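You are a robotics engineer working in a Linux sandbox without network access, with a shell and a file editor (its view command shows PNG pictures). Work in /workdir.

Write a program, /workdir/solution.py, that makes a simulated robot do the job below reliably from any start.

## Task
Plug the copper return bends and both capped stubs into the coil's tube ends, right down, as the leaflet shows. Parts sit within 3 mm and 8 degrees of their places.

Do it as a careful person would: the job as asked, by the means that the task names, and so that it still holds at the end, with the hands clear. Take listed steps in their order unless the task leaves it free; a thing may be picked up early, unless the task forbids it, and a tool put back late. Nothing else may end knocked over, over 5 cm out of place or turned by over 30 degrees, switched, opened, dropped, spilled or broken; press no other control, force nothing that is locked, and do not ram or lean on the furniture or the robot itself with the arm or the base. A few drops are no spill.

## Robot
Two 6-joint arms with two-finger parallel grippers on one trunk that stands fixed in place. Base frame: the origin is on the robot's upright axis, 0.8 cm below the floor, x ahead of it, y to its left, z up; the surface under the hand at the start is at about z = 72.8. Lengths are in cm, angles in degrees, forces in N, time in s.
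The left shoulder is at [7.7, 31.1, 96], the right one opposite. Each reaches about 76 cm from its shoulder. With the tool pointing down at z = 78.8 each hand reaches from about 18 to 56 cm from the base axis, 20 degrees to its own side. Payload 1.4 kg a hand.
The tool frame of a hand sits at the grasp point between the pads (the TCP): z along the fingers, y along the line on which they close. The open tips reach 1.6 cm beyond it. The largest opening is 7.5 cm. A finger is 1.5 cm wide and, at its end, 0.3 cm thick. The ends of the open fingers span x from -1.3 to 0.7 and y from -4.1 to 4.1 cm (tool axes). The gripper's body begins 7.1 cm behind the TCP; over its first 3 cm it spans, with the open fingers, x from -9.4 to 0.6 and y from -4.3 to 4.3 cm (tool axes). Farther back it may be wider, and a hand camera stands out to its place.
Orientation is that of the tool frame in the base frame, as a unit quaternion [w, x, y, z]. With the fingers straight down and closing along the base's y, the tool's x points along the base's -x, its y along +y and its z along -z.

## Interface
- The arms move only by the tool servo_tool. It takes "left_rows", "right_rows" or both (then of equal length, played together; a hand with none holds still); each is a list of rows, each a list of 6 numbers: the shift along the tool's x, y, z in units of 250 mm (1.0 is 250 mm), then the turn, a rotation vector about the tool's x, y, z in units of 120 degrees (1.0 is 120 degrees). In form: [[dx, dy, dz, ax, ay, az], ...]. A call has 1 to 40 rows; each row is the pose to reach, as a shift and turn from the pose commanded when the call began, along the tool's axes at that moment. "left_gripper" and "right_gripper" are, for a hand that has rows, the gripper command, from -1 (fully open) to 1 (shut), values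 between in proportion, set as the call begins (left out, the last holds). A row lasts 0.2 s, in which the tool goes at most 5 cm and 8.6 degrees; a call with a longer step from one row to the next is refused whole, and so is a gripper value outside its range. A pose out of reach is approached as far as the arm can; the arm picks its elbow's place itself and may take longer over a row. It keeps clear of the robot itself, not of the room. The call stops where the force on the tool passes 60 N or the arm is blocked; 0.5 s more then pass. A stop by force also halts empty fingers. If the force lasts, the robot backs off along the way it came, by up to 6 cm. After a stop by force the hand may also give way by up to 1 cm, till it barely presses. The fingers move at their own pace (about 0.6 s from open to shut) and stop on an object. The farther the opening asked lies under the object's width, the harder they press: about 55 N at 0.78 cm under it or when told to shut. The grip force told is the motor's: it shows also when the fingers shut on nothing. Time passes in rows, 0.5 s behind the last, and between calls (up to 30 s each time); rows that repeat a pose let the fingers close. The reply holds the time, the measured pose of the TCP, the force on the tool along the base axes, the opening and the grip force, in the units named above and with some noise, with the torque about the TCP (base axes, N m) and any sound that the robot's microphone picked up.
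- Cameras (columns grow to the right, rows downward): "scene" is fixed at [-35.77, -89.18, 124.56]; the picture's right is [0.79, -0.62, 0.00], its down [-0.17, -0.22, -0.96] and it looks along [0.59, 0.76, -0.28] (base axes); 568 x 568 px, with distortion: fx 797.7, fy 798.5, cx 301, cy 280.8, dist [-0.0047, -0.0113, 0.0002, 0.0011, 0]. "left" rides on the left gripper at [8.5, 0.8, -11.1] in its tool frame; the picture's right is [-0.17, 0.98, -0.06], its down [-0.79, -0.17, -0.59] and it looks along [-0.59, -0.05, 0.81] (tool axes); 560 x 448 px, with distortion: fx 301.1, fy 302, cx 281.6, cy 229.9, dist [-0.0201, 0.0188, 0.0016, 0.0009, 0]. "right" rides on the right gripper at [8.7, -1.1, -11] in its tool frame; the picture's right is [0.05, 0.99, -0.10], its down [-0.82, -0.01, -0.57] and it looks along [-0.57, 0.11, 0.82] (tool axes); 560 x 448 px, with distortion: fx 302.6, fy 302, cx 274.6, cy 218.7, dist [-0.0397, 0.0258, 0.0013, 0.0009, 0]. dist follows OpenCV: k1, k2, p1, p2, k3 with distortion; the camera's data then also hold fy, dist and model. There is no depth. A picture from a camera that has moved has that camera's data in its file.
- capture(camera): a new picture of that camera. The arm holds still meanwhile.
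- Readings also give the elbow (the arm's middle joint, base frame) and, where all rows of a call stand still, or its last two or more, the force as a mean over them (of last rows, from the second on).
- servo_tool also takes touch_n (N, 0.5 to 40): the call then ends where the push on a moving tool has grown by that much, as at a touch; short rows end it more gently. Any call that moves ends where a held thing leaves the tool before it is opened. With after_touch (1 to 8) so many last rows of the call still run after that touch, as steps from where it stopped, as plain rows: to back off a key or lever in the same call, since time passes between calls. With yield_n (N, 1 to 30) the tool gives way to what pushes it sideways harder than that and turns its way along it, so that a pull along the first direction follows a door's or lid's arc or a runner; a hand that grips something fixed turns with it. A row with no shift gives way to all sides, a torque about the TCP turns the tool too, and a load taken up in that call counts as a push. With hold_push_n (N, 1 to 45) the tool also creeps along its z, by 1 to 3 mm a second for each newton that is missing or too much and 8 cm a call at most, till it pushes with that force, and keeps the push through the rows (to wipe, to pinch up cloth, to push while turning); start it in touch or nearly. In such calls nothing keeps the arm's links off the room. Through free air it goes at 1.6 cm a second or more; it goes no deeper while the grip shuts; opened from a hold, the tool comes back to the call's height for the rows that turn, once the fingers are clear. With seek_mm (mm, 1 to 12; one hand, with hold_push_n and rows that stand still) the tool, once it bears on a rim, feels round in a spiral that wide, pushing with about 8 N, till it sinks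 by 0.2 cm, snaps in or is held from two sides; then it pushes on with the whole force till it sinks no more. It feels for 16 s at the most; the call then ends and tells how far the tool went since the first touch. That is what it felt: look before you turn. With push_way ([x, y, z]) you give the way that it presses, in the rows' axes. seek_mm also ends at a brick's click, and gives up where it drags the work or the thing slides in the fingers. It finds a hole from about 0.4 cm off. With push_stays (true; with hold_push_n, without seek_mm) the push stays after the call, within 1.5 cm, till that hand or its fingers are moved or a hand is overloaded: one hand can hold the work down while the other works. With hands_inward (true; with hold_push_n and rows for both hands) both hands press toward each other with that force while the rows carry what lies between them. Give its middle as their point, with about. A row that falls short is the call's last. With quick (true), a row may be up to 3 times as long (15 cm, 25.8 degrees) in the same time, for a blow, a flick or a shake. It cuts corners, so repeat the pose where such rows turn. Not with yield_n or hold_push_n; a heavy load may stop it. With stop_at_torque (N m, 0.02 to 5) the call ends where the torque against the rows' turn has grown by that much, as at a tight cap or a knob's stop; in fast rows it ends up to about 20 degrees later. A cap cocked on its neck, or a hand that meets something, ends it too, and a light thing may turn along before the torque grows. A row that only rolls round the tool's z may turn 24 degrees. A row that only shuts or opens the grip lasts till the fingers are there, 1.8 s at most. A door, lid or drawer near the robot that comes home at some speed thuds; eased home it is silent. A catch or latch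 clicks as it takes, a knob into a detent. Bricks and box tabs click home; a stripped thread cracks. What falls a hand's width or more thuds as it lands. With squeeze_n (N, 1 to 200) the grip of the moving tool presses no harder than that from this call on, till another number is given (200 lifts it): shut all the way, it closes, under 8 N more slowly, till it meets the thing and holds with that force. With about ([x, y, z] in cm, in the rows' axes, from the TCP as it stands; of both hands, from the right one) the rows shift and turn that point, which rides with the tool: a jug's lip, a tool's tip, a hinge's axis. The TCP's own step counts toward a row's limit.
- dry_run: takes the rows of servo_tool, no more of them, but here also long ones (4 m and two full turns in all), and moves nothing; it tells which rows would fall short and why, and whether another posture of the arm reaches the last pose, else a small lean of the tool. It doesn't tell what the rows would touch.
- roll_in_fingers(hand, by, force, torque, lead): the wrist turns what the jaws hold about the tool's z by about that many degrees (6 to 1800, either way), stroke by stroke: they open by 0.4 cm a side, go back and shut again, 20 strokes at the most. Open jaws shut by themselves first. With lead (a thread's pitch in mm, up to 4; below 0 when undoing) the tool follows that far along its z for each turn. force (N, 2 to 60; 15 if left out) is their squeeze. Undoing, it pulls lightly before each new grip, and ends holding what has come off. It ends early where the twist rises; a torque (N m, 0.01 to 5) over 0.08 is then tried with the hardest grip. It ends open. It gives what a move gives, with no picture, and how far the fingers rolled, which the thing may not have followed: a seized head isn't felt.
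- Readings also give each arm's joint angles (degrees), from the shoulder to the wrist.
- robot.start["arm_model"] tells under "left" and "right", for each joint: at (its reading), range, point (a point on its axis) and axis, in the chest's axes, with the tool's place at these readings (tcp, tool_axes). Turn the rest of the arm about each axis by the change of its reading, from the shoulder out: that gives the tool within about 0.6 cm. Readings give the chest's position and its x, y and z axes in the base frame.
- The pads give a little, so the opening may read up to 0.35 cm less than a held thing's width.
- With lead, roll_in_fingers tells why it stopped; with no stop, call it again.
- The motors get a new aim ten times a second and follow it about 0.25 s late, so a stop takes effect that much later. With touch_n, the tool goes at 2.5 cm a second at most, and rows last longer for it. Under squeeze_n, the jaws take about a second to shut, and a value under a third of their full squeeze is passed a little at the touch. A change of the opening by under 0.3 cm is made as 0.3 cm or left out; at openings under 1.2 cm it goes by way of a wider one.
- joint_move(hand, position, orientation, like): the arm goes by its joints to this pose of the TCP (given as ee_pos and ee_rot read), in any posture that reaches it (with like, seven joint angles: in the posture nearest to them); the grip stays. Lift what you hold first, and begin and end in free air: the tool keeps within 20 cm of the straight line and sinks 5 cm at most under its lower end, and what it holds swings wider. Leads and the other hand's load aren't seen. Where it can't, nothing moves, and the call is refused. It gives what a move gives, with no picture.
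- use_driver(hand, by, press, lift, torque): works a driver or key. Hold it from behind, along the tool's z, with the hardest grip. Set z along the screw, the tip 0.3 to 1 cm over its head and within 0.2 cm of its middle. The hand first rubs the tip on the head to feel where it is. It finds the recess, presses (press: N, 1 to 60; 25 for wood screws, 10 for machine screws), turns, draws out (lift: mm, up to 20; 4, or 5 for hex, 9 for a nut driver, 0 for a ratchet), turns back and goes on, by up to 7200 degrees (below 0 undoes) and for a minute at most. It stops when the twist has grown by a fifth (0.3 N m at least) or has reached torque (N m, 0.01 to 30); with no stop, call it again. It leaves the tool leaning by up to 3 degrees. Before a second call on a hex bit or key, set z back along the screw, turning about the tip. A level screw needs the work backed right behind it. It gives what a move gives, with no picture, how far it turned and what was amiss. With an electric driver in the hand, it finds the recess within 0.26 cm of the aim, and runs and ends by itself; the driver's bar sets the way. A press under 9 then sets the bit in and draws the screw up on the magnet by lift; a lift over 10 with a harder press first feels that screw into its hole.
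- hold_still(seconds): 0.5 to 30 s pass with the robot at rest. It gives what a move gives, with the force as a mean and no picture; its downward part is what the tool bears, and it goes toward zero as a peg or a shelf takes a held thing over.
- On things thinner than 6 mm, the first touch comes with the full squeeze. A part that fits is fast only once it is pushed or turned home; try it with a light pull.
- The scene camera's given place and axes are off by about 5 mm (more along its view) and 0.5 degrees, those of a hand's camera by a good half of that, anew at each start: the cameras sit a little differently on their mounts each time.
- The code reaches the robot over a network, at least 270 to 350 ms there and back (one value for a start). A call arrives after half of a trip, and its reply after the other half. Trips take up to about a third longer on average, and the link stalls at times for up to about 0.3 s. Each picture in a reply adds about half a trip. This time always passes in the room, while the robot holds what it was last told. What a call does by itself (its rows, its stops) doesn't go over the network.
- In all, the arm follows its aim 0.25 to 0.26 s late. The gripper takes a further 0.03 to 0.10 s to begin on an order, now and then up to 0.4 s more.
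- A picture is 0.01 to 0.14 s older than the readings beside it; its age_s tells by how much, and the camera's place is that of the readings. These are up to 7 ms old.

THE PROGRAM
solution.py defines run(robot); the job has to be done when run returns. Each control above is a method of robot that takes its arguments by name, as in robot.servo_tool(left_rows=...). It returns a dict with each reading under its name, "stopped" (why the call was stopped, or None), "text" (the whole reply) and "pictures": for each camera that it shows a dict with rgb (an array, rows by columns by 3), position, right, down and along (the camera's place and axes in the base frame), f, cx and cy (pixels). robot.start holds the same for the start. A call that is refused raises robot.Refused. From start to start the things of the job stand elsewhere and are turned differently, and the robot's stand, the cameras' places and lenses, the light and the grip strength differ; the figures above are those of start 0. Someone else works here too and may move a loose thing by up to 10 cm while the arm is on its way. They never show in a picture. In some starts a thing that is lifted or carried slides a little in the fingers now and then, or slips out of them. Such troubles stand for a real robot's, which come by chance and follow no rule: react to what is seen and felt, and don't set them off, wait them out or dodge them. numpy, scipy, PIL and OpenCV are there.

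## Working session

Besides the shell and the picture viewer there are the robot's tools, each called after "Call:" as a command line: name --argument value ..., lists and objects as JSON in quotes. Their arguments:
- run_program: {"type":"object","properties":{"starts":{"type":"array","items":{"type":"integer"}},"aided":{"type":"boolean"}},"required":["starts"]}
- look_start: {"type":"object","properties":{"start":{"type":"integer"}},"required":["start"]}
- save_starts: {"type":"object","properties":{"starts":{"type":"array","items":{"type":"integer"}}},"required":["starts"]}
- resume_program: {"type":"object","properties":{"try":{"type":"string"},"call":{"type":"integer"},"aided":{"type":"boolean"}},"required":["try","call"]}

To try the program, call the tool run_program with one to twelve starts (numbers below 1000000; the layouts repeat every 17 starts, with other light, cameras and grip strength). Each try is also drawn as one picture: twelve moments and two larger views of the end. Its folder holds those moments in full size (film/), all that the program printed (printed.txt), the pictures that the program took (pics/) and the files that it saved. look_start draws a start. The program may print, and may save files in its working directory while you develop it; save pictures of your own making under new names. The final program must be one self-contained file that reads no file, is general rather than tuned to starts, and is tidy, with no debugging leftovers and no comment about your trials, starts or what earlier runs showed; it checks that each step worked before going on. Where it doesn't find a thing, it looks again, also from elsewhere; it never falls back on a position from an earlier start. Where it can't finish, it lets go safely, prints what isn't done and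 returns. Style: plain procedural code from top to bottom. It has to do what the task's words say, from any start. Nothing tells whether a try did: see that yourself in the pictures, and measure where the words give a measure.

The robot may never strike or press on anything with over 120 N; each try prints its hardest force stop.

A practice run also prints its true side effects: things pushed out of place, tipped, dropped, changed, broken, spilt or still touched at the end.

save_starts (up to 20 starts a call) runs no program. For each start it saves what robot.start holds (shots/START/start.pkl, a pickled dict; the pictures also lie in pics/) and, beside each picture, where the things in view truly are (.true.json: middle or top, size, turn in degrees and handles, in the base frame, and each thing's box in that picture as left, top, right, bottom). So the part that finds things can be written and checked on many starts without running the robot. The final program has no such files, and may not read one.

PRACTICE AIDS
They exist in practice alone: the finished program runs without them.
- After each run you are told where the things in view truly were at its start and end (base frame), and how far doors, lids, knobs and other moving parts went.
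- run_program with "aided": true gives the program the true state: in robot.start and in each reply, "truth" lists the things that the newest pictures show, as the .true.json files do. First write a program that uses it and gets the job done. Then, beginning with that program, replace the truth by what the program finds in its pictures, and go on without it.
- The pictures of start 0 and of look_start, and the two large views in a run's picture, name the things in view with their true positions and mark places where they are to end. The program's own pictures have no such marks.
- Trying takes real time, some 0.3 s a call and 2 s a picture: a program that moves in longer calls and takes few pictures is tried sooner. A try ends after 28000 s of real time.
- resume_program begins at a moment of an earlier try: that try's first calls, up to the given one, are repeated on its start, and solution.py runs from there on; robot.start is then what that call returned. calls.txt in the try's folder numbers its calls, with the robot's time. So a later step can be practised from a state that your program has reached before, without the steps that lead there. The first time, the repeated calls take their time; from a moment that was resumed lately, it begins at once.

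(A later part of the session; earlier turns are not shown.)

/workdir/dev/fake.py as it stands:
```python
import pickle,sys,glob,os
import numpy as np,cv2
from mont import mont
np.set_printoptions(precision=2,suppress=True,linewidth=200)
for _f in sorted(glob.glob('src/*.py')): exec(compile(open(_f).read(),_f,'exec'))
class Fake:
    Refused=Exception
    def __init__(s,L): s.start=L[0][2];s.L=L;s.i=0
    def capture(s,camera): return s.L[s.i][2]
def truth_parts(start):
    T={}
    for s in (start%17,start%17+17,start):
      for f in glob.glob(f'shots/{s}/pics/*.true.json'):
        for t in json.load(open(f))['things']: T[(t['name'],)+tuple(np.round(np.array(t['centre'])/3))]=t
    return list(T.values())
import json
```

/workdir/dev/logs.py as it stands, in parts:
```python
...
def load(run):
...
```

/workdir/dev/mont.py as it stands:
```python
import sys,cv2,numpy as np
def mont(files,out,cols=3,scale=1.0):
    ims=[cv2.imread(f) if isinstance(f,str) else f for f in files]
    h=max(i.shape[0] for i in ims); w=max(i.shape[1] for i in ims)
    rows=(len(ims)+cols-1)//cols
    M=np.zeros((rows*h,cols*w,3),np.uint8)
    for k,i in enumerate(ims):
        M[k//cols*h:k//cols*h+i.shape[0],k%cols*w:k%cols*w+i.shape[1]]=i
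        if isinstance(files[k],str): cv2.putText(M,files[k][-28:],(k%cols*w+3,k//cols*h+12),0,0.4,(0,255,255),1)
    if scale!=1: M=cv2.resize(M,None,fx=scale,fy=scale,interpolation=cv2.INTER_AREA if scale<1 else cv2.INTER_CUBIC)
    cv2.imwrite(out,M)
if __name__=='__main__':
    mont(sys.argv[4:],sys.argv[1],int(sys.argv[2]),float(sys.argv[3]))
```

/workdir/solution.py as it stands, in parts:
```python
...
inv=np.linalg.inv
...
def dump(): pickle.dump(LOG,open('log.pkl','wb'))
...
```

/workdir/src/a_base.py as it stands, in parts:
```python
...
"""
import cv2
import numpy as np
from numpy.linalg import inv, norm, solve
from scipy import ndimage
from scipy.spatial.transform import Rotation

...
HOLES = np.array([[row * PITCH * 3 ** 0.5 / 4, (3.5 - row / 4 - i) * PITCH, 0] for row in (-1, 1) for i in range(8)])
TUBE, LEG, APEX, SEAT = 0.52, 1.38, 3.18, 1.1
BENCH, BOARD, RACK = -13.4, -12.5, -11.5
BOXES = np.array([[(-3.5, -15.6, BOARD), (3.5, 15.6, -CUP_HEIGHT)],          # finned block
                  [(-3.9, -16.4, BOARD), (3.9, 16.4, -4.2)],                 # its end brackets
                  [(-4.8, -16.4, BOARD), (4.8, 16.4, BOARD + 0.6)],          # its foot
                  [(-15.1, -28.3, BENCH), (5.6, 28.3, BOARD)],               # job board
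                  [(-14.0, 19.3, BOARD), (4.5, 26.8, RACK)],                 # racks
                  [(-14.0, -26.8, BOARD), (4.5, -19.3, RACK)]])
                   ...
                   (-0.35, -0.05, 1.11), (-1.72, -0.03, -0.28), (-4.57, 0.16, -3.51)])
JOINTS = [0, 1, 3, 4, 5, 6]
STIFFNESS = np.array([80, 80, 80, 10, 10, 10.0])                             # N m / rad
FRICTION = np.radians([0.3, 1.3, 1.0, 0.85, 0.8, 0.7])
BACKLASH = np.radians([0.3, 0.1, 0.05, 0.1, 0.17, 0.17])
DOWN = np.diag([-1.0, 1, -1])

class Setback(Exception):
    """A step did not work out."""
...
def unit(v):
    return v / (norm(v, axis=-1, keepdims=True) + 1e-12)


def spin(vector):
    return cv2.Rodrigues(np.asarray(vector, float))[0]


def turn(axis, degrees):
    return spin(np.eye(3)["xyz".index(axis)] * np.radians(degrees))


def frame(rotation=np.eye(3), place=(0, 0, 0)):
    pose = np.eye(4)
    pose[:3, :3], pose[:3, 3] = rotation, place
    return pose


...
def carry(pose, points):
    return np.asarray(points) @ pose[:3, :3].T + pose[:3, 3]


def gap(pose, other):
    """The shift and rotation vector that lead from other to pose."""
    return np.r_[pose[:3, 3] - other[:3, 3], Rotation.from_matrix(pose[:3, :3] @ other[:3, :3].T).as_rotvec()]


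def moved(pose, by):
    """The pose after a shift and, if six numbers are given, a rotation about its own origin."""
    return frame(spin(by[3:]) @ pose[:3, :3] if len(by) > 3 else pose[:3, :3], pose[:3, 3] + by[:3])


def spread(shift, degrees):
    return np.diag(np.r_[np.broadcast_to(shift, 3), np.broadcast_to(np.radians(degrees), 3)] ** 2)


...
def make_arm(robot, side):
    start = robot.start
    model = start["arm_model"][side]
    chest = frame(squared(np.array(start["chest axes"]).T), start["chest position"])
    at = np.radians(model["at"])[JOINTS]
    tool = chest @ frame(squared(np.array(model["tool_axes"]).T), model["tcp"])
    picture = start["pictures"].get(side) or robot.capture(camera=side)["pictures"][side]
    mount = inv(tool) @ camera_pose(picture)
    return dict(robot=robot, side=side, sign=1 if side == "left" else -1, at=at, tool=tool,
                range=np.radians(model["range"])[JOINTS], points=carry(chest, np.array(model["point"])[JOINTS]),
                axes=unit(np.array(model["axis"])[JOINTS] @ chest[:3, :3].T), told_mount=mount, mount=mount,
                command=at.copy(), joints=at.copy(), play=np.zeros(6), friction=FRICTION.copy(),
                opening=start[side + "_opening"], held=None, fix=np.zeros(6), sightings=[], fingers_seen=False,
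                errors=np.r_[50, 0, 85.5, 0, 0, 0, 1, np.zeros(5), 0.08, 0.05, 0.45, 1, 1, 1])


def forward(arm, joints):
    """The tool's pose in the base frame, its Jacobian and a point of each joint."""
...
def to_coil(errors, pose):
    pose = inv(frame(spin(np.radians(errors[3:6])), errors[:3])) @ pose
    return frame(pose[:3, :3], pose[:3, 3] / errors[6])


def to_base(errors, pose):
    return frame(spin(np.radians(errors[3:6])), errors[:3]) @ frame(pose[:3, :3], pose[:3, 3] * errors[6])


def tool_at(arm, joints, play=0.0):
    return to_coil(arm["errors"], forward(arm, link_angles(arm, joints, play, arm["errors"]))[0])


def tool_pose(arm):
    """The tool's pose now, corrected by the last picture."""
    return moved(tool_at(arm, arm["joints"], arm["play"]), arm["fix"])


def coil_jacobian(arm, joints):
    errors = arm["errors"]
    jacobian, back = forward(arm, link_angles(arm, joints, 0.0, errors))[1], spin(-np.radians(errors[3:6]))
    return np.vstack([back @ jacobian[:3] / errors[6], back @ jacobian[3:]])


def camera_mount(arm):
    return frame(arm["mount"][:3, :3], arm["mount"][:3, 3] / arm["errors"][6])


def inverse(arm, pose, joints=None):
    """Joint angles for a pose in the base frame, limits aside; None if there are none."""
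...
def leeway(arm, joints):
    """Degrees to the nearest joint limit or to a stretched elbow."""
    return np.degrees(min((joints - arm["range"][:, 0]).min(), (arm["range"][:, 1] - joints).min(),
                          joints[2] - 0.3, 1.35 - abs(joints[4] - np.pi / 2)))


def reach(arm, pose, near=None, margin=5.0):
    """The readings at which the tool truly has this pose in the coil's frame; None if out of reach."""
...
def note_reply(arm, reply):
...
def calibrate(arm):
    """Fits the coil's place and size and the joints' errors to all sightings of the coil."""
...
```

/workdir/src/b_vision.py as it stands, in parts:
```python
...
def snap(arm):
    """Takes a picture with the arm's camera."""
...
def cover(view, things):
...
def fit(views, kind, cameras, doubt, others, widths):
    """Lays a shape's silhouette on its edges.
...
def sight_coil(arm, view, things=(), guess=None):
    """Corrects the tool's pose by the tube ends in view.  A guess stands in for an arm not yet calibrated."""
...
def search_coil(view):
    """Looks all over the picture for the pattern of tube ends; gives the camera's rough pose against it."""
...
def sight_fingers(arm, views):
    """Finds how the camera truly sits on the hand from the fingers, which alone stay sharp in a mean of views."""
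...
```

```bash
cd /workdir && cat > src/c_motion.py <<'E'

# ---------------------------------------------------------------- keeping clear

def placed_balls(pose, balls):
    return np.c_[carry(pose, balls[:, :3]), balls[:, 3]]


def hand_balls(opening):
    fingers = FINGER_BALLS + [0, opening / 2, 0, 0]
    return np.vstack([fingers, fingers * [1, -1, 1, 1], BODY_BALLS])


def link_balls(arm, joints):
    points = forward(arm, joints)[2]
    points = np.vstack([np.linspace(points[2], points[3], 5), points[4:]])
    return np.c_[[to_coil(arm["errors"], frame(place=p))[:3, 3] for p in points], np.full(len(points), 4.5)]


def thing_balls(things):
    return np.vstack([placed_balls(thing["pose"], SHAPES[thing["kind"]]["balls"][::2]) for thing in things])


def obstacles(job, arm, but=None):
    """Balls that fill the tube ends, the parts and the other arm."""
    other = job["arms"][arm["sign"] > 0]
    return np.vstack([thing_balls([CUPS] + [t for t in job["loose"] + job["seated"] if t is not but]),
                      placed_balls(tool_pose(other), hand_balls(7.5)[::2]) + [0, 0, 0, 1.5],
                      link_balls(other, other["joints"]) + [0, 0, 0, 1.5]])


def free_space(arm, balls, others):
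    """The least distance of the balls from the bench, the coil, the leaflet, the robot's stand and other balls."""
    points, (x, y, z) = balls[:, :3], balls[:, :3].T
    outside = np.maximum(BOXES[:, 0] - points[:, None], points[:, None] - BOXES[:, 1])
    errors = arm["errors"]
    return (np.min([(norm(np.maximum(outside, 0), axis=2) + np.minimum(outside.max(2), 0)).min(1), z - BENCH,
                    np.max([(5.7 + 0.5 * (z - BENCH) - x) * 0.89, y - 10, z - BENCH - 27], 0),
                    np.maximum(8 - x, z - BENCH - 4), np.max([2.5 - x, y + 36, z - BENCH - 3.5], 0),
                    errors[0] + errors[6] * points @ spin(np.radians(errors[3:6]))[0] - STAND_FRONT,
                    (cdist(points, others[:, :3]) - others[:, 3]).min(1)], 0) - balls[:, 3]).min()


def clearance(arm, joints, others):
    balls = hand_balls(arm["opening"])
    if arm["held"]:
        balls = np.vstack([balls, thing_balls([arm["held"]])])
    return free_space(arm, np.vstack([placed_balls(tool_at(arm, joints), balls), link_balls(arm, joints)]), others)


def sweep(arm, start, goal, step):
    """Evenly spaced joint angles after start up to goal; no part of the hand goes much over step between two."""
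    lengths = [gap(forward(arm, b)[0], forward(arm, a)[0])
               for a, b in zip(np.linspace(start, goal, 7), np.linspace(start, goal, 7)[1:])]
    longest = 6 * max(max(norm(d[:3]), 30 * norm(d[3:])) for d in lengths)
    return list(np.linspace(start, goal, int(longest / step) + 2)[1:])


def passable(arm, start, goal, others):
    """Whether the way between two postures keeps clear; near its ends it may be as tight as they are."""
    ends = [(tool_at(arm, q)[:3, 3], clearance(arm, q, others) - 0.3) for q in (start, goal)]
    for joints in sweep(arm, start, goal, 2.0)[:-1]:
        place = tool_at(arm, joints)[:3, 3]
        if clearance(arm, joints, others) < min([1.8] + [room + 0.08 * norm(place - end) for end, room in ends]):
            return False
    return True


def ways_out(arm, joints, others):
    """This posture, and postures in free air that are reached straight from it."""
    found, pose = [joints], tool_at(arm, joints)
    inward = unit((to_coil(arm["errors"], frame(place=arm["points"][0]))[:3, 3] - pose[:3, 3]) * [1, 1, 0])
    for height in (-3, 9, 14, 20):
        for pull in (0, 4, 9, -4) if pose[2, 3] < height - 2 else ():
            via = reach(arm, moved(pose, inward * pull + [0, 0, height - pose[2, 3]]), joints)
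            if via is not None and clearance(arm, via, others) > 2 and passable(arm, joints, via, others):
                found.append(via)
    return found


def route(arm, goal, others):
    """The shortest chain of postures found that leads clear of everything to the goal; None if there is none."""
    start = arm["joints"]
    if passable(arm, start, goal, others):
        return [start, goal]
    ends = ways_out(arm, goal, others)
    chains = [[a, b] for a in ways_out(arm, start, others) for b in ends]
    chains += [[a, np.r_[(a[0] + b[0]) / 2, HIGH_POSTURE, (a[5] + b[5]) / 2], b] for a, b in chains]
    chains.sort(key=lambda c: norm(np.diff([start, *c, goal], axis=0) * [5, 5, 4, 2, 2, 1], axis=1).sum())
    for chain in chains:
        if all(passable(arm, a, b, others) for a, b in zip(chain, chain[1:])):
            return [start, *chain, goal]
    return None


# ---------------------------------------------------------------- moving

def play(arm, commands, opening=None, **options):
    """Sends joint commands as rows.  Gives the reply."""
    side, origin = arm["side"], inv(forward(arm, arm["command"])[0])
    options[side + "_rows"] = [(gap(origin @ forward(arm, c)[0], np.eye(4)) / ROW_UNITS).tolist() for c in commands]
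    if opening is not None:
        options[side + "_gripper"] = float(np.clip(1 - opening / 3.75, -1, 1))
    reply = arm["robot"].servo_tool(quick="hold_push_n" not in options, **options)
    note_reply(arm, reply)
    arm["command"] = commands[-1]
    if reply["stopped"] or "out of reach" in reply["text"] or "hold_push_n" in options:
        arm["command"], arm["adrift"] = arm["joints"], True
    return reply


def anchor(arm):
    """After a call that ended early the commanded pose is unknown; a joint move sets it anew."""
    pose = forward(arm, arm["joints"])[0]
    arm["command"], arm["adrift"] = arm["joints"], False
    try:
        note_reply(arm, arm["robot"].joint_move(
            hand=arm["side"], position=pose[:3, 3].tolist(), like=np.degrees(np.insert(arm["joints"], 2, 0)).tolist(),
            orientation=np.roll(Rotation.from_matrix(pose[:3, :3]).as_quat(), 1).tolist()))
    except arm["robot"].Refused:
        arm["adrift"] = True


def follow(arm, path, opening=None, rest=2, **options):
    """Leads the joints along a path, with each command ahead by what the joint's friction holds back."""
    commands, last, way = [], arm["joints"], np.zeros(6)
    for joints in path:
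        going = np.abs(joints - last) > np.radians(0.12)
        way, last = np.where(going, np.sign(joints - last), way), np.where(going, joints, last)
        commands.append(joints + way * arm["friction"])
    commands += commands[-1:] * rest
    before = arm["joints"]
    for first in range(0, len(commands), 40):
        reply = play(arm, commands[first:first + 40], opening, **options)
        if reply["stopped"]:
            return reply
    if rest > 1:
        lag = np.clip((arm["command"] - arm["joints"]) * way, 0.5 * FRICTION, 2 * FRICTION)
        arm["friction"] += 0.5 * (lag - arm["friction"]) * ((arm["joints"] - before) * way > np.radians(0.8))
    return reply


def travel(arm, goal, others, opening=None):
    """Goes to a posture round all obstacles."""
    for _ in range(3):
        chain = route(arm, goal, others)
        if chain is None:
            raise Setback("no clear way")
        reply = follow(arm, [q for a, b in zip(chain, chain[1:]) for q in sweep(arm, a, b, 3.0) + [b]], opening, 1)
        if arm["adrift"] and clearance(arm, arm["joints"], others) > 2:
            anchor(arm)
        if not reply["stopped"]:
            return
    raise Setback("the arm is held up")


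def line(arm, pose, step):
    """Joint angles along the straight way to a pose."""
    start, path = tool_at(arm, arm["joints"]), [arm["joints"]]
    way = gap(pose, tool_pose(arm))
    for share in np.linspace(0, 1, int(max(norm(way[:3]), 15 * norm(way[3:])) / step) + 2)[1:]:
        path.append(reach(arm, moved(start, share * way), path[-1], 2.0))
        if path[-1] is None:
            raise Setback("out of reach")
    return path[1:]


def glide(arm, pose, opening=None, step=0.6, **options):
    return follow(arm, line(arm, pose, step), opening, **options)


def point_jacobian(arm, point):
    """How a point given in the tool's frame shifts, and how the tool turns, with each joint."""
    jacobian = coil_jacobian(arm, arm["joints"])
    jacobian[:3] += np.cross(jacobian[3:].T, tool_pose(arm)[:3, :3] @ point).T
    return jacobian


def trim(arm, grip, goal, weight, enough):
    """Brings a frame that rides on the tool to its goal by flicks of the wrist, which overcome friction by a hair."""
    for _ in range(6):
        slope = point_jacobian(arm, grip[:3, 3])[:, 3:] * weight[:, None]
        miss = gap(goal, tool_pose(arm) @ grip) * weight
        change = solve(slope.T @ slope + 0.3 * np.eye(3), slope.T @ miss)
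        if norm(slope @ change) < enough:
            return
        change = np.r_[0, 0, 0, change * (norm(slope, axis=0) * np.abs(change) > enough / 3)]
        calm = np.r_[arm["command"][:3], arm["joints"][3:]]
        far = np.abs(change) > np.radians(0.6)
        last = calm + far * (change + np.sign(change) * arm["friction"])
        flick = np.where(far, last, calm + 3 * change + np.sign(change) * (arm["friction"] + np.radians(0.3)))
        play(arm, [calm, flick] + [last] * (1 + far.any()))
E
python3 - <<'E'
import re
p='/workdir/src/a_base.py';s=open(p).read()
s=s.replace("from scipy.spatial.transform import Rotation","from scipy.spatial.distance import cdist\nfrom scipy.spatial.transform import Rotation")
s=s.replace("JOINTS = [0","""FINGER_BALLS = np.array([(0.4, 0.1, 1.35, 0.25), (-0.25, 0.1, 1.0, 0.22), (0.35, 0.25, 0.3, 0.3), (-0.9, 0.15, 0.3, 0.22),
                         (-1.6, 0.15, -0.4, 0.25), (0.25, 0.4, -1.0, 0.4), (-3.0, 0.2, -2.0, 0.35),
                         (-1.2, 0.35, -1.7, 0.4), (0.1, 0.6, -2.5, 0.6), (-4.5, 0.3, -3.8, 0.5), (-2.3, 0.7, -4, 0.8),
                         (-0.1, 0.9, -4.1, 0.9), (-6.5, 0.5, -5.3, 0.7), (-8.7, 0.5, -6.3, 0.9), (-0.4, 1.1, -5.8, 1.3)])
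BODY_BALLS = np.array([(x, y, -9, 2.8) for x in (-7.2, -4.4, -1.6) for y in (-2.3, 2.3)] +
                      [(-4.5, 0, -13, 3.7), (-4.5, 0, -17, 4), (3.5, 0, -12.5, 1.8), (9, 0, -12, 3)])
STAND_FRONT = 15.0
JOINTS = [0""")
s=s.replace("DOWN = np.diag","HIGH_POSTURE = np.radians([5, 80, 60, 90])\nROW_UNITS = np.repeat([25, np.radians(120)], 3)\nDOWN = np.diag")
s=s.replace("command=at.copy(), joints","command=at.copy(), adrift=False, joints")
open(p,'w').write(s)
E
cat > dev/devlog.py <<'E'


# ---- dev logging
import pickle, time, traceback, zlib
np.set_printoptions(precision=2, suppress=True, linewidth=200)
LOG, NOTE, TRUTH = [], [], {}
def say(*a):
    NOTE.append(f'[{len(LOG)-1}] ' + ' '.join('%.2f' % x if isinstance(x, float) else str(x) for x in a))
class Spy:
    def __init__(s, robot):
        s.r, s.start, s.Refused = robot, robot.start, robot.Refused
        LOG.append(('start', {}, robot.start, 0)); s.truth = robot.start.get('truth')
    def __getattr__(s, name):
        def call(**k):
            t = time.time()
            try: r = getattr(s.r, name)(**k)
            except s.Refused as e:
                LOG.append((name, k, str(e), 0)); say('REFUSED', name, e); raise
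            LOG.append((name, k, r, time.time() - t))
            s.truth = r.get('truth') or s.truth
            extra = [l for l in r['text'].split('\n') if not l.startswith(('left_', 'right_', 'time', 'chest', 'left joints', 'right joints'))]
            if name != 'capture' and (r.get('stopped') or extra): say('TEXT', r.get('stopped'), extra)
            return r
        return call
_run = run
def run(robot):
    t = time.time(); c = time.process_time()
    try: _run(Spy(robot))
    except Exception: print(traceback.format_exc()[-900:])
    finally:
        pickle.dump(LOG, open('log.pkl', 'wb')); open('note.txt', 'w').write('\n'.join(NOTE) + '\n')
        print('calls', len(LOG), 'real', int(time.time() - t), 'cpu', int(time.process_time() - c))
E
cat > dev/build.sh <<'E'
#!/bin/bash
# build.sh [extra files]  -> dev solution ; build.sh final -> final solution
cd /workdir
if [ "$1" = final ]; then cat src/*.py | grep -v '^ *say(' > solution.py
else cat src/*.py "$@" dev/devlog.py > solution.py; fi
python3 -m py_compile solution.py && wc -l solution.py; rm -rf __pycache__
E
chmod +x dev/build.sh
```

```text
(no output)
```

```bash
cd /workdir && cat >> src/b_vision.py <<'E'

def sight_part(views, kind, pose, doubt, things, widths):
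    """Fits a part's pose to pictures; gives the pose, its covariance, the share of its outline met and its length."""
    masks = [cover(view, [t for t in things if norm(t["pose"][:3, 3] - view["camera"][:3, 3]) <
                          norm(pose[:3, 3] - view["camera"][:3, 3])]) for view in views]
    x, told, share, count = fit(views, kind, lambda x: [inv(moved(pose, x)) @ view["camera"] for view in views],
                                doubt, masks, widths)
    return moved(pose, x), inv(told / 3 + inv(doubt)), share, count
E
cat > src/d_survey.py <<'E'

# ---------------------------------------------------------------- looking round

def park(job, arm):
    pose = frame(turn("z", 25 * arm["sign"]) @ turn("y", -10) @ DOWN, (30, 46 * arm["sign"], 100))
    goal = inverse(arm, pose)
    if norm(goal - arm["joints"]) > 0.2:
        travel(arm, goal, obstacles(job, arm), None if arm["held"] else 7.5)


def look_at(job, arm, aim, yaw, lean, distance):
    """A picture of a place, with the hand turned by yaw and leaning back at least by lean; None if out of reach."""
    others, aim = obstacles(job, arm), np.array(aim, float)
    away = aim - to_coil(arm["errors"], frame(place=arm["points"][0]))[:3, 3]
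    heading = np.degrees(np.arctan2(away[1], away[0]))
    for tilt in range(lean, 75, 6):
        rotation = turn("z", heading) @ turn("y", -tilt) @ turn("z", yaw - heading) @ DOWN
        place = aim - rotation @ (arm["mount"][:3, 3] + distance * np.array([-0.38, 0, 0.92]))
        joints = reach(arm, frame(rotation, place), margin=7.0)
        if joints is not None and clearance(arm, joints, others) > 3 and route(arm, joints, others):
            travel(arm, joints, others, 7.5)
            play(arm, [arm["command"]])
            return snap(arm)
    return None


def find_coil(arm, view):
    """Finds the coil in a picture although the arm's errors are not well known yet, and learns from it."""
    sure = len(arm["sightings"]) >= 3
    seen = sight_coil(arm, view) if sure else None
    if seen is None or seen["share"] < 0.7:
        view["camera"] = tool_at(arm, view["joints"], view["play"]) @ camera_mount(arm)
        guess = search_coil(view)
        if guess is not None and sure:
            steps = np.vstack([HOLES - HOLES[3], HOLES - HOLES[11]])
            miss = (view["camera"] @ inv(guess))[:3, 3]
            guess = moved(guess, steps[norm(steps - miss, axis=1).argmin()])
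        seen = (guess is not None and sight_coil(arm, view, guess=guess)) or seen
    if seen:
        learn(arm, seen)
    return bool(seen)


def learn(arm, seen):
    """Adds a sighting to the arm's calibration and drops any that disagrees with the rest."""
    arm["sightings"].append(seen)
    misses = calibrate(arm)
    say("learn", arm["side"], seen["share"], seen["count"], misses[-1], misses.max())
    if misses.max() > 4:
        del arm["sightings"][misses.argmax()]
        calibrate(arm)


def measure_arm(job, arm):
    """Looks at the coil from several sides to learn where it is and how the arm and its camera are off."""
    views = []
    for aim, lean in (((-2, 0, 0), 40), ((-2, 14, 0), 40), ((8, 5, 0), 52), ((-8, -10, 0), 34)):
        view = look_at(job, arm, aim, 0, lean, 33)
        if view and find_coil(arm, view):
            views.append(view)
            break
    else:
        raise Setback("the coil was not found")
    for y, yaw, lean, distance in COIL_VIEWS:
        view = look_at(job, arm, (0, y * arm["sign"], 0), yaw * arm["sign"], lean, distance)
        if view:
            find_coil(arm, view)
            views.append(view)
    if len(arm["sightings"]) < 5:
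        raise Setback("the coil was not seen well enough")
    sight_fingers(arm, views)
    calibrate(arm)
    say("errors", arm["side"], arm["errors"], arm["fingers_seen"], gap(arm["mount"], arm["told_mount"])[:3])
    return views
E
python3 - <<'E'
p='/workdir/src/a_base.py';s=open(p).read()
s=s.replace("DOWN = np.diag","""COIL_VIEWS = [(2, 0, 22, 27), (2, -35, 34, 26), (2, 30, 28, 26), (3, 60, 22, 22), (4, 85, 34, 20),      # y, yaw, lean,
              (5, 0, 46, 21), (5, -65, 16, 22), (3, -95, 40, 20), (8, -90, 10, 21)]                      # distance
DOWN = np.diag""")
open(p,'w').write(s)
E
cat > dev/x1.py <<'E'

def tru(robot,name,near=None):
    T=[t for t in robot.truth if name in t['name']]
    if near is not None and T: T=[min(T,key=lambda t:norm(np.array(t['centre'])-near))]
    return T
def deg(g): return np.r_[g[:3],np.degrees(g[3:])]
def seat_pose(a,b):
    d=HOLES[a]-HOLES[b]
    return frame(turn('z',np.degrees(np.arctan2(-d[0],d[1]))),(HOLES[a]+HOLES[b])/2-[0,0,SEAT])
def run(robot):
    job=dict(robot=robot,arms=[make_arm(robot,s) for s in('left','right')],loose=[],seated=[])
    park(job,job['arms'][0]);arm=job['arms'][1]
    measure_arm(job,arm)
    c=tru(robot,'evap')[0];sc=c['size'][0]/32.75
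    C=frame(turn('z',c['yaw']+90),np.r_[c['centre'][:2],c['foot_top_z'][1]])
    say('true coil',C[:3,3],c['yaw']+90,sc)
    tc=lambda p:carry(inv(C),p)/sc
    V=[look_at(job,arm,(-5,-23,-11),y,l,28) for y,l in((0,16),(50,22),(-40,28))]
    for t in tru(robot,'bend')+tru(robot,'stub'):
        k=t['name'].split()[0].replace('return','bend')
        job['loose'].append(dict(kind=k,pose=frame(turn('z',t['yaw']-c['yaw']),tc(np.r_[t['centre'][:2],t['foot_top_z'][0]])),tilt=t['tilt']))
    pickle.dump((V,job['loose']),open('views.pkl','wb'))
    H=[]
    for holes,want in(((11,12),0),((13,14),25),((5,6),45)):
        best=None
        for part in job['loose']:
            if part['kind']!='bend' or part['pose'][1,3]>0 or part['tilt']: continue
            others=obstacles(job,arm,part)
            for s in(1,-1):
              for roll in(0,15,25,35,45,-15,-25,-35,-45):
                for pitch in(15,0,30):
                    R=turn('y',roll)@turn('z',90*s)@DOWN@turn('y',-pitch)
                    G=frame(R,np.array([0,0,APEX])-R@[-.25,0,.5])
                    q=reach(arm,part['pose']@G)
                    if q is None or free_space(arm,placed_balls(part['pose']@G,hand_balls(2.4)),others)<.3: continue
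                    for f in(0,180):
                        T=seat_pose(*holes)@frame(turn('z',f))
                        q=reach(arm,moved(T@G,[0,0,3]))
                        if q is None or free_space(arm,placed_balls(T@G,hand_balls(2)),others)<.15: continue
                        cost=abs(abs(roll)-want)+abs(pitch-15)*.5-leeway(arm,q)*.1
                        if best is None or cost<best[0]: best=(cost,part,G,T,roll,pitch)
        if best is None: say('no plan');continue
        _,part,G,T,roll,pitch=best;others=obstacles(job,arm,part)
        say('PLAN',holes,part['pose'][:3,3],roll,pitch,'toolx',(T@G)[:3,0],'toolz',(T@G)[:3,2])
        things=[t for t in job['loose']+job['seated'] if t is not part]
        travel(arm,reach(arm,part['pose']@G@frame(place=(0,0,-4))),others,2.4);play(arm,[arm['command']])
        P=part['pose']
        for back in(2,0,None):
            v=snap(arm);P,cov,sh,n=sight_part([v],'bend',P,spread((.4,.4,.15),(1,1,6)),things,(10,6,4,2,2))
            say('part',deg(gap(P,part['pose'])),sh,n,'tool miss',deg(gap(tool_pose(arm),P@G)))
            if back is not None: glide(arm,P@G@frame(place=(0,0,-back)))
        trim(arm,np.eye(4),P@G,np.array([1,1,1,2,2,2.]),.05)
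        say('trimmed',deg(gap(tool_pose(arm),P@G)))
        r=play(arm,[arm['joints']]*3,0)
        say('grip',arm['opening'],r['right_finger_force'])
        job['loose']=[t for t in job['loose'] if t is not part]
        arm['held']=dict(kind='bend',pose=inv(tool_pose(arm))@P)
        def see(tag,coil=True):
            v=snap(arm);sg=coil and sight_coil(arm,v,things+[dict(kind='bend',pose=tool_pose(arm)@arm['held']['pose'])])
            tool=tool_pose(arm);v['camera']=tool@camera_mount(arm)
            P,cov,sh,n=sight_part([v],'bend',tool@arm['held']['pose'],spread(.3,6),things,(8,5,3,2,2))
            arm['held']['pose']=inv(tool)@P;H.append(({k:v[k] for k in v if k not in('light','tones','hand')},P,arm['mount']))
            t=tru(robot,'bend',carry(C,sc*carry(P,[0,0,1.85])))
            say(tag,'grip',deg(gap(G@arm['held']['pose']@frame(place=(0,0,APEX)),frame(place=(0,0,APEX)))),sh,n,'coil',sg and '%.2f %d'%(sg['share'],sg['count']),norm(arm['fix'][:3]),
                *(('at',deg(gap(P,T)),'true',tc(t[0]['centre'])-carry(T,[0,0,1.85]),t[0]['tilt']) if coil and t else ()))
            return P
        see('shut',False)
        glide(arm,moved(tool_pose(arm),[0,0,4]));see('lifted',False)
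        travel(arm,reach(arm,moved(T,[0,0,3])@inv(arm['held']['pose'])),others);play(arm,[arm['command']])
        see('hover')
        glide(arm,moved(T,[0,0,SEAT+.4])@inv(arm['held']['pose']))
        for i in range(3):
            P=see('near');d=point_jacobian(arm,arm['held']['pose'][:3,3])[:3,1]
            goal=moved(T,[0,0,SEAT]+d/d[2]*P[2,3])
            say('  off',deg(gap(P,goal)))
            if norm(gap(P,goal)[:2])<.06: break
            trim(arm,arm['held']['pose'],goal,np.array([1,1,0,0,0,2.]),.04)
        cmd=arm['joints'].copy();cmd[1]+=(P[2,3]+.8)/-d[2]+arm['friction'][1]
        r=play(arm,[(cmd+arm['joints'])/2,cmd,cmd]);P=see('plunge')
        for F in(4,8,14,22,30):
            if P[2,3]>-.15 and F>8: break
            J=point_jacobian(arm,carry(arm['held']['pose'],[0,0,APEX]))[2]/100
            cmd=line(arm,moved(tool_pose(arm),[0,0,-.2]),1)[-1]-J*F/STIFFNESS
            r=play(arm,[(cmd+arm['command'])/2,cmd,cmd,cmd]);say('F',F,r['right_force'],r['right_moment'],np.degrees(cmd-arm['joints']),J)
            P=see('push')
        play(arm,[(arm['joints']+arm['command'])/2,arm['joints'],arm['joints']]);P=see('relax')
        play(arm,[arm['joints']]*2,2.0);arm['held']=None
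        glide(arm,tool_pose(arm)@frame(place=(0,0,-3.5)))
        v=snap(arm);sight_coil(arm,v,things+[dict(kind='bend',pose=P)]);P,cov,sh,n=sight_part([v],'bend',P,spread(.3,6),things,(8,5,3,2,2))
        t=tru(robot,'bend',carry(C,sc*carry(P,[0,0,1.85])))
        say('END',deg(gap(P,T)),sh,n,'true',tc(t[0]['centre'])-carry(T,[0,0,1.85]),t[0]['tilt'])
        job['seated'].append(dict(kind='bend',pose=T))
        pickle.dump(H,open('held.pkl','wb'))
    park(job,arm);play(arm,[arm['command']]*3);say('park',np.degrees(arm['command']-arm['joints']),np.degrees(arm['friction']))
    q=arm['joints'];anchor(arm);say('anchor',np.degrees(arm['joints']-q))
    for s in(1,-1,1,-1):
        play(arm,[q+s*np.radians(k) for k in(0,2,3,3,3,3,3)]);say('lag',np.degrees(arm['command']-arm['joints']))
E
dev/build.sh dev/x1.py
```

```text
964 solution.py
```

Call:
run_program --starts '[17,7,1]' --aided true

```text
start 17: the program ran to its end; ended at 4 s after 1 calls; force stops 0; side effects: none; picture: runs/009_start17/film.png
truly, at the start (base frame, cm): return bend middle [34.7, 28.4, 75.5], turned 83.0 degrees; return bend middle [42.1, 32.6, 75.5], turned -10.0 degrees; return bend middle [44.1, 27.3, 75.5], turned 83.0 degrees; return bend middle [48.8, 26.8, 75.5], turned 84.0 degrees; return bend middle [29.9, -25.3, 74.7], turned -165.0 degrees; return bend middle [38.6, -18.5, 75.5], turned 83.0 degrees; return bend middle [43.3, -19.0, 75.5], turned 83.0 degrees; yellow capped inlet stub middle [29.5, -15.2, 77.2], turned 11.0 degrees; blue capped outlet stub middle [29.0, -19.5, 77.2], turned 61.0 degrees; evaporator coil middle [43.7, 4.1, 79.9], turned -97.0 degrees; coil job board middle [39.0, 4.7, 73.8], turned -97.0 degrees; coil leaflet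 middle [58.7, -11.3, 86.1], turned -97.0 degrees; sponge middle [44.9, -39.4, 74.5]; paint brush middle [57.5, 29.1, 73.6], turned -86.0 degrees; wire brush middle [67.1, 24.5, 74.7], turned -97.0 degrees
truly, at the end (base frame, cm): return bend middle [34.7, 28.4, 75.5], turned 83.0 degrees; return bend middle [42.1, 32.6, 75.5], turned -10.0 degrees; return bend middle [44.1, 27.3, 75.5], turned 83.0 degrees; return bend middle [48.8, 26.8, 75.5], turned 84.0 degrees; return bend middle [29.9, -25.3, 74.7], turned -165.0 degrees; return bend middle [38.6, -18.5, 75.5], turned 83.0 degrees; return bend middle [43.3, -19.0, 75.5], turned 83.0 degrees; yellow capped inlet stub middle [29.5, -15.2, 77.2], turned 11.0 degrees; blue capped outlet stub middle [29.0, -19.5, 77.2], turned 61.0 degrees; evaporator coil middle [43.7, 4.1, 79.9], turned -97.0 degrees; coil leaflet middle [58.7, -11.3, 86.1], turned -97.0 degrees; coil job board middle [39.0, 4.7, 73.8], turned -97.0 degrees; sponge middle [44.9, -39.4, 74.5]; paint brush middle [57.5, 29.1, 73.6], turned -86.0 degrees
Traceback (most recent call last):
  File "solution.py", line 960, in run
    try: _run(Spy(robot))
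         ~~~~^^^^^^^^^^^^
  File "solution.py", line 848, in run
    measure_arm(job,arm)
    ~~~~~~~~~~~^^^^^^^^^
  File "solution.py", line 824, in measure_arm
    raise Setback("the coil was not found")
<run_path>.Setback: the coil was not found

calls 2 real 2 cpu 0

start 7: the program ran to its end; ended at 2 s after 1 calls; force stops 0; side effects: none; picture: runs/009_start7/film.png
truly, at the start (base frame, cm): return bend middle [40.3, 14.6, 75.4], turned -42.0 degrees; return bend middle [44.2, 22.4, 75.4], turned 90.0 degrees; return bend middle [48.3, 28.9, 74.5], turned 16.0 degrees; return bend middle [54.7, 29.3, 74.5], turned -26.0 degrees; return bend middle [44.0, -25.3, 75.4], turned 90.0 degrees; return bend middle [48.9, -25.3, 75.4], turned 90.0 degrees; return bend middle [53.8, -25.3, 75.4], turned 90.0 degrees; yellow capped inlet stub middle [36.2, -20.7, 77.1], turned -159.0 degrees; blue capped outlet stub middle [39.2, -27.5, 77.1], turned -22.0 degrees; evaporator coil middle [51.4, -1.5, 80.0], turned -90.0 degrees; coil job board middle [46.5, -1.5, 73.6], turned -90.0 degrees; coil leaflet middle [68.0, -15.0, 85.9], turned -90.0 degrees
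truly, at the end (base frame, cm): return bend middle [40.3, 14.6, 75.4], turned -42.0 degrees; return bend middle [44.2, 22.4, 75.4], turned 90.0 degrees; return bend middle [48.3, 28.9, 74.5], turned 16.0 degrees; return bend middle [54.7, 29.3, 74.5], turned -26.0 degrees; return bend middle [44.0, -25.3, 75.4], turned 90.0 degrees; return bend middle [48.9, -25.3, 75.4], turned 90.0 degrees; return bend middle [53.8, -25.3, 75.4], turned 90.0 degrees; yellow capped inlet stub middle [36.2, -20.7, 77.1], turned -159.0 degrees; blue capped outlet stub middle [39.2, -27.5, 77.1], turned -22.0 degrees; evaporator coil middle [51.4, -1.5, 80.0], turned -90.0 degrees; coil job board middle [46.5, -1.5, 73.6], turned -90.0 degrees; coil leaflet middle [68.0, -15.0, 85.9], turned -90.0 degrees; thermostat dial middle [28.0, 88.7, 86.1], turned to -50.0 degrees (shut -50.0, open 50.0)
truly, parts that move: thermostat dial turns from -50 (shut) to 50 (open) degrees: -50 at the start, -50 to -50 on the way, -50 at the end
Traceback (most recent call last):
  File "solution.py", line 960, in run
    try: _run(Spy(robot))
         ~~~~^^^^^^^^^^^^
  File "solution.py", line 848, in run
    measure_arm(job,arm)
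    ~~~~~~~~~~~^^^^^^^^^
  File "solution.py", line 824, in measure_arm
    raise Setback("the coil was not found")
<run_path>.Setback: the coil was not found

calls 2 real 1 cpu 0

start 1: the program ran to its end; ended at 4 s after 1 calls; force stops 0; side effects: none; picture: runs/009_start1/film.png
truly, at the start (base frame, cm): return bend middle [40.6, 4.6, 74.4], turned -58.0 degrees; return bend middle [38.5, 14.8, 74.4], turned 54.0 degrees; return bend middle [48.1, 26.5, 74.4], turned 86.0 degrees; return bend middle [52.9, 26.2, 74.4], turned 86.0 degrees; return bend middle [41.7, -27.0, 73.5], turned -2.0 degrees; return bend middle [45.1, -20.7, 74.4], turned 86.0 degrees; return bend middle [48.9, -28.2, 73.5], turned 166.0 degrees; yellow capped inlet stub middle [33.0, -20.7, 76.1], turned 67.0 degrees; blue capped outlet stub middle [32.1, -23.6, 76.1], turned 44.0 degrees; evaporator coil middle [49.0, 2.8, 78.9], turned -94.0 degrees; coil job board middle [44.2, 3.1, 72.6], turned -94.0 degrees; coil leaflet middle [64.7, -11.8, 84.9], turned -94.0 degrees; sponge middle [56.1, -45.7, 73.3]
truly, at the end (base frame, cm): return bend middle [40.6, 4.6, 74.4], turned -58.0 degrees; return bend middle [38.5, 14.8, 74.4], turned 54.0 degrees; return bend middle [48.1, 26.5, 74.4], turned 86.0 degrees; return bend middle [52.9, 26.2, 74.4], turned 86.0 degrees; return bend middle [41.7, -27.0, 73.5], turned -2.0 degrees; return bend middle [45.1, -20.7, 74.4], turned 86.0 degrees; return bend middle [48.9, -28.2, 73.5], turned 166.0 degrees; yellow capped inlet stub middle [33.0, -20.7, 76.1], turned 67.0 degrees; blue capped outlet stub middle [32.1, -23.6, 76.1], turned 44.0 degrees; coil leaflet middle [64.7, -11.8, 84.9], turned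 -94.0 degrees; evaporator coil middle [49.0, 2.8, 78.9], turned -94.0 degrees; sponge middle [56.1, -45.7, 73.3]; coil job board middle [44.2, 3.1, 72.6], turned -94.0 degrees
Traceback (most recent call last):
  File "solution.py", line 960, in run
    try: _run(Spy(robot))
         ~~~~^^^^^^^^^^^^
  File "solution.py", line 848, in run
    measure_arm(job,arm)
    ~~~~~~~~~~~^^^^^^^^^
  File "solution.py", line 824, in measure_arm
    raise Setback("the coil was not found")
<run_path>.Setback: the coil was not found

calls 2 real 2 cpu 0
```

```bash
cd /workdir && cat >> dev/fake.py <<'E'
def say(*a): print(*['%.2f'%x if isinstance(x,float) else x for x in a])
def deg(g): return np.r_[g[:3],np.degrees(g[3:])]
E
cat > dev/t13.py <<'E'
from fake import *
L=pickle.load(open('runs/009_start17/log.pkl','rb'));rb=Fake(L)
job=dict(robot=rb,arms=[make_arm(rb,s) for s in('left','right')],loose=[],seated=[])
note_reply(job['arms'][0],L[1][2]);arm=job['arms'][1]
print(obstacles(job,arm)[-3:])
E
OMP_NUM_THREADS=1 python3 dev/t13.py
```

```text
[[-20.05  45.88  38.75   6.  ]
 [-15.73  48.75  32.15   6.  ]
 [-18.4   46.85  27.99   6.  ]]
```

```bash
cd /workdir && python3 - <<'E'
p='/workdir/src/c_motion.py';s=open(p).read()
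s=s.replace("""    points = forward(arm, joints)[2]
    points = np.vstack([np.linspace(points[2], points[3], 5), points[4:]])
    return np.c_[[to_coil(arm["errors"], frame(place=p))[:3, 3] for p in points], np.full(len(points), 4.5)]
""","""    \"\"\"Balls that fill the arm from its foot to the wrist.\"\"\"
    points, errors = forward(arm, joints)[2], arm["errors"]
    points = np.vstack([points[:1], np.linspace(*points[1:3], 6)[:-1], np.linspace(*points[2:4], 5), points[4:]])
    return np.c_[(points - errors[:3]) @ spin(np.radians(errors[3:6])) / errors[6], np.full(len(points), 4.5)]


def shoulder(arm):
    return link_balls(arm, arm["joints"])[0, :3]
""")
s=s.replace("""    errors = arm["errors"]
    return (np.min(""","""    base = carry(to_base(arm["errors"], np.eye(4)), points * arm["errors"][6])
    return (np.min(""")
s=s.replace("""errors[0] + errors[6] * points @ spin(np.radians(errors[3:6]))[0] - STAND_FRONT,""","""np.minimum(np.maximum(base[:, 0] - 15, base[:, 2] - 90), base[:, 0] - 5),""")
s=s.replace("""    return free_space(arm, np.vstack([placed_balls(tool_at(arm, joints), balls), link_balls(arm, joints)]), others)
""","""    balls, links = placed_balls(tool_at(arm, joints), balls), link_balls(arm, joints)
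    return min(free_space(arm, np.vstack([balls, links[7:]]), others),
               (cdist(links[:5, :3], balls[:, :3]) - balls[:, 3]).min() - 5)
""")
s=s.replace("""unit((to_coil(arm["errors"], frame(place=arm["points"][0]))[:3, 3] - pose[:3, 3]) * [1, 1, 0])""","unit((shoulder(arm) - pose[:3, 3]) * [1, 1, 0])")
open(p,'w').write(s)
p='/workdir/src/d_survey.py';s=open(p).read()
s=s.replace("""aim - to_coil(arm["errors"], frame(place=arm["points"][0]))[:3, 3]""","aim - shoulder(arm)")
s=s.replace("(((-2, 0, 0), 40), ((-2, 14, 0), 40), ((8, 5, 0), 52), ((-8, -10, 0), 34))","(((0, 3, 0), 24), ((0, 16, 0), 24), ((8, 5, 0), 34), ((-6, -10, 0), 18))")
open(p,'w').write(s)
p='/workdir/src/a_base.py';s=open(p).read()
s=s.replace("STAND_FRONT = 15.0\n","")
open(p,'w').write(s)
E
cat > dev/t13.py <<'E'
from fake import *
import fake,time
L=pickle.load(open('runs/009_start17/log.pkl','rb'));rb=Fake(L)
job=dict(robot=rb,arms=[make_arm(rb,s) for s in('left','right')],loose=[],seated=[])
def play(arm,commands,opening=None,**k):
    arm['joints']=arm['command']=commands[-1];print(len(commands),end=' ');return dict(stopped=None)
fake.play=play;fake.snap=lambda a:print(forward(a,a['joints'])[0][:3,3],forward(a,a['joints'])[0][:3,2],np.degrees(a['joints'])) or 1
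park(job,job['arms'][0]);arm=job['arms'][1];t=time.time()
look_at(job,arm,(0,3,0),0,24,33)
for c in((43,-1),(60,16)):
  arm['errors'][:2]=c
  for y,yaw,lean,d in COIL_VIEWS:
    if not look_at(job,arm,(0,-y,0),-yaw,lean,d): print('none',y,yaw)
  for y,l in((0,16),(50,22),(-40,28)):
    if not look_at(job,arm,(-5,-23,-11),y,l,28): print('none')
print(time.time()-t)
E
OMP_NUM_THREADS=1 python3 dev/t13.py
```

```text
15 8 1 [ 39.91   0.06 102.51] [ 0.35  0.25 -0.9 ] [38.54 25.38 65.02 63.84 91.37 38.85]
5 1 [36.5  -4.98 99.04] [ 0.33  0.25 -0.91] [35.25 12.16 90.32 53.28 89.   34.92]
9 1 [35.27 -7.39 96.16] [ 0.48  0.34 -0.81] [ 38.25  -1.19 114.7   30.25  91.84   1.96]
14 1 [37.12 -4.49 97.43] [ 0.37  0.29 -0.88] [ 32.75   7.45 102.63  42.02  87.77  64.14]
8 1 [41.06 -4.97 94.93] [ 0.3   0.23 -0.93] [28.42 15.57 98.36 44.25 86.83 89.91]
none 4 85
none 5 0
25 1 [39.96 -7.24 94.54] [ 0.24  0.14 -0.96] [ 37.55  24.03  83.12  56.94  91.99 -28.58]
9 1 [38.22 -6.42 91.94] [ 0.55  0.38 -0.74] [ 43.87   2.46 127.74   7.82  96.26 -54.06]
8 1 [40.88 -9.66 93.86] [ 0.14  0.1  -0.99] [ 35.45  25.68  82.3   62.21  90.28 -55.01]
none
none
none
19 1 [51.11 10.49 96.37] [ 0.51  0.44 -0.74] [38.93 48.93 47.89 40.98 88.87 39.48]
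9 1 [51.72  8.85 94.74] [ 0.51  0.4  -0.76] [40.41 51.71 44.09 43.68 91.42  4.22]
14 1 [52.41 10.59 97.99] [ 0.52  0.44 -0.73] [36.77 47.18 50.55 39.49 87.87 68.29]
8 1 [55.92  9.97 93.03] [ 0.5   0.41 -0.76] [33.8  52.29 54.39 33.19 86.37 95.86]
none 4 85
13 1 [55.09  8.45 94.02] [ 0.61  0.45 -0.66] [35.55 47.25 59.73 24.16 89.42 35.17]
14 1 [54.33  7.67 92.63] [ 0.52  0.39 -0.76] [ 40.46  54.67  44.31  40.52  92.72 -26.21]
8 1 [55.75 10.87 91.82] [ 0.53  0.41 -0.74] [ 43.5   60.97  37.44  39.42  93.82 -53.56]
4 1 [54.95  5.03 93.77] [ 0.46  0.34 -0.82] [ 39.25  55.36  39.38  50.27  91.69 -50.48]
18 1 [48.27 -7.78 89.71] [ 0.26  0.13 -0.96] [25.12 41.3  67.05 54.93 89.29 26.14]
11 1 [ 47.88 -10.58  88.64] [ 0.38  0.17 -0.91] [ 27.61  30.78  88.05  36.78  91.62 -23.52]
18 1 [47.54 -7.27 89.07] [ 0.45  0.22 -0.86] [ 23.33  25.09 100.23  24.27  88.5   64.53]
0.6550748348236084
```

```bash
cd /workdir && python3 - <<'E'
p='/workdir/src/d_survey.py';s=open(p).read()
a=s.index("def look_at");b=s.index("def find_coil")
s=s[:a]+'''def look_at(job, arm, aim, twist, lean, distance):
    """A picture of a place, with the hand twisted and leaning about as asked; None if that is out of reach."""
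    others, away = obstacles(job, arm), aim - shoulder(arm)
    heading = turn("z", np.degrees(np.arctan2(away[1], away[0])))
    for more, farther in sorted(product(range(-24, 49, 6), (0, 3, 6, 9)), key=lambda c: abs(c[0]) + 2.5 * c[1]):
        rotation = heading @ turn("y", -lean - more) @ turn("z", twist) @ DOWN
        place = aim - rotation @ (arm["mount"][:3, 3] + (distance + farther) * np.array([-0.38, 0, 0.92]))
        joints = reach(arm, frame(rotation, place), margin=7.0)
        if joints is not None and clearance(arm, joints, others) > 3 and route(arm, joints, others):
            travel(arm, joints, others, 7.5)
            play(arm, [arm["command"]])
            return snap(arm)
    return None


'''+s[b:]
s=s.replace("for y, yaw, lean","for y, twist, lean").replace('yaw * arm["sign"]','twist * arm["sign"]')
open(p,'w').write(s)
p='/workdir/src/a_base.py';s=open(p).read()
a=s.index("COIL_VIEWS");b=s.index("DOWN = ")
s=s[:a]+'''COIL_VIEWS = [(2, 30, 16, 27), (2, 60, 34, 26), (2, -15, 30, 26), (3, -45, 18, 22),    # y, twist, lean, distance
              (4, -75, 40, 20), (8, -95, 10, 21), (5, 10, 42, 21), (5, 75, 16, 22), (3, 102, 36, 20)]
'''+s[b:]
s=s.replace("import cv2\n","from itertools import product\n\nimport cv2\n")
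open(p,'w').write(s)
E
sed -i 's/view = look_at(job, arm, aim, 0, lean, 33)/view = look_at(job, arm, aim, 25 * arm["sign"], lean, 33)/' src/d_survey.py
sed -i 's/((0,16),(50,22),(-40,28))/((0,0),(60,10),(-60,10))/' dev/x1.py dev/t13.py
OMP_NUM_THREADS=1 python3 dev/t13.py | grep -c none; dev/build.sh dev/x1.py
```

```text
0
971 solution.py
```

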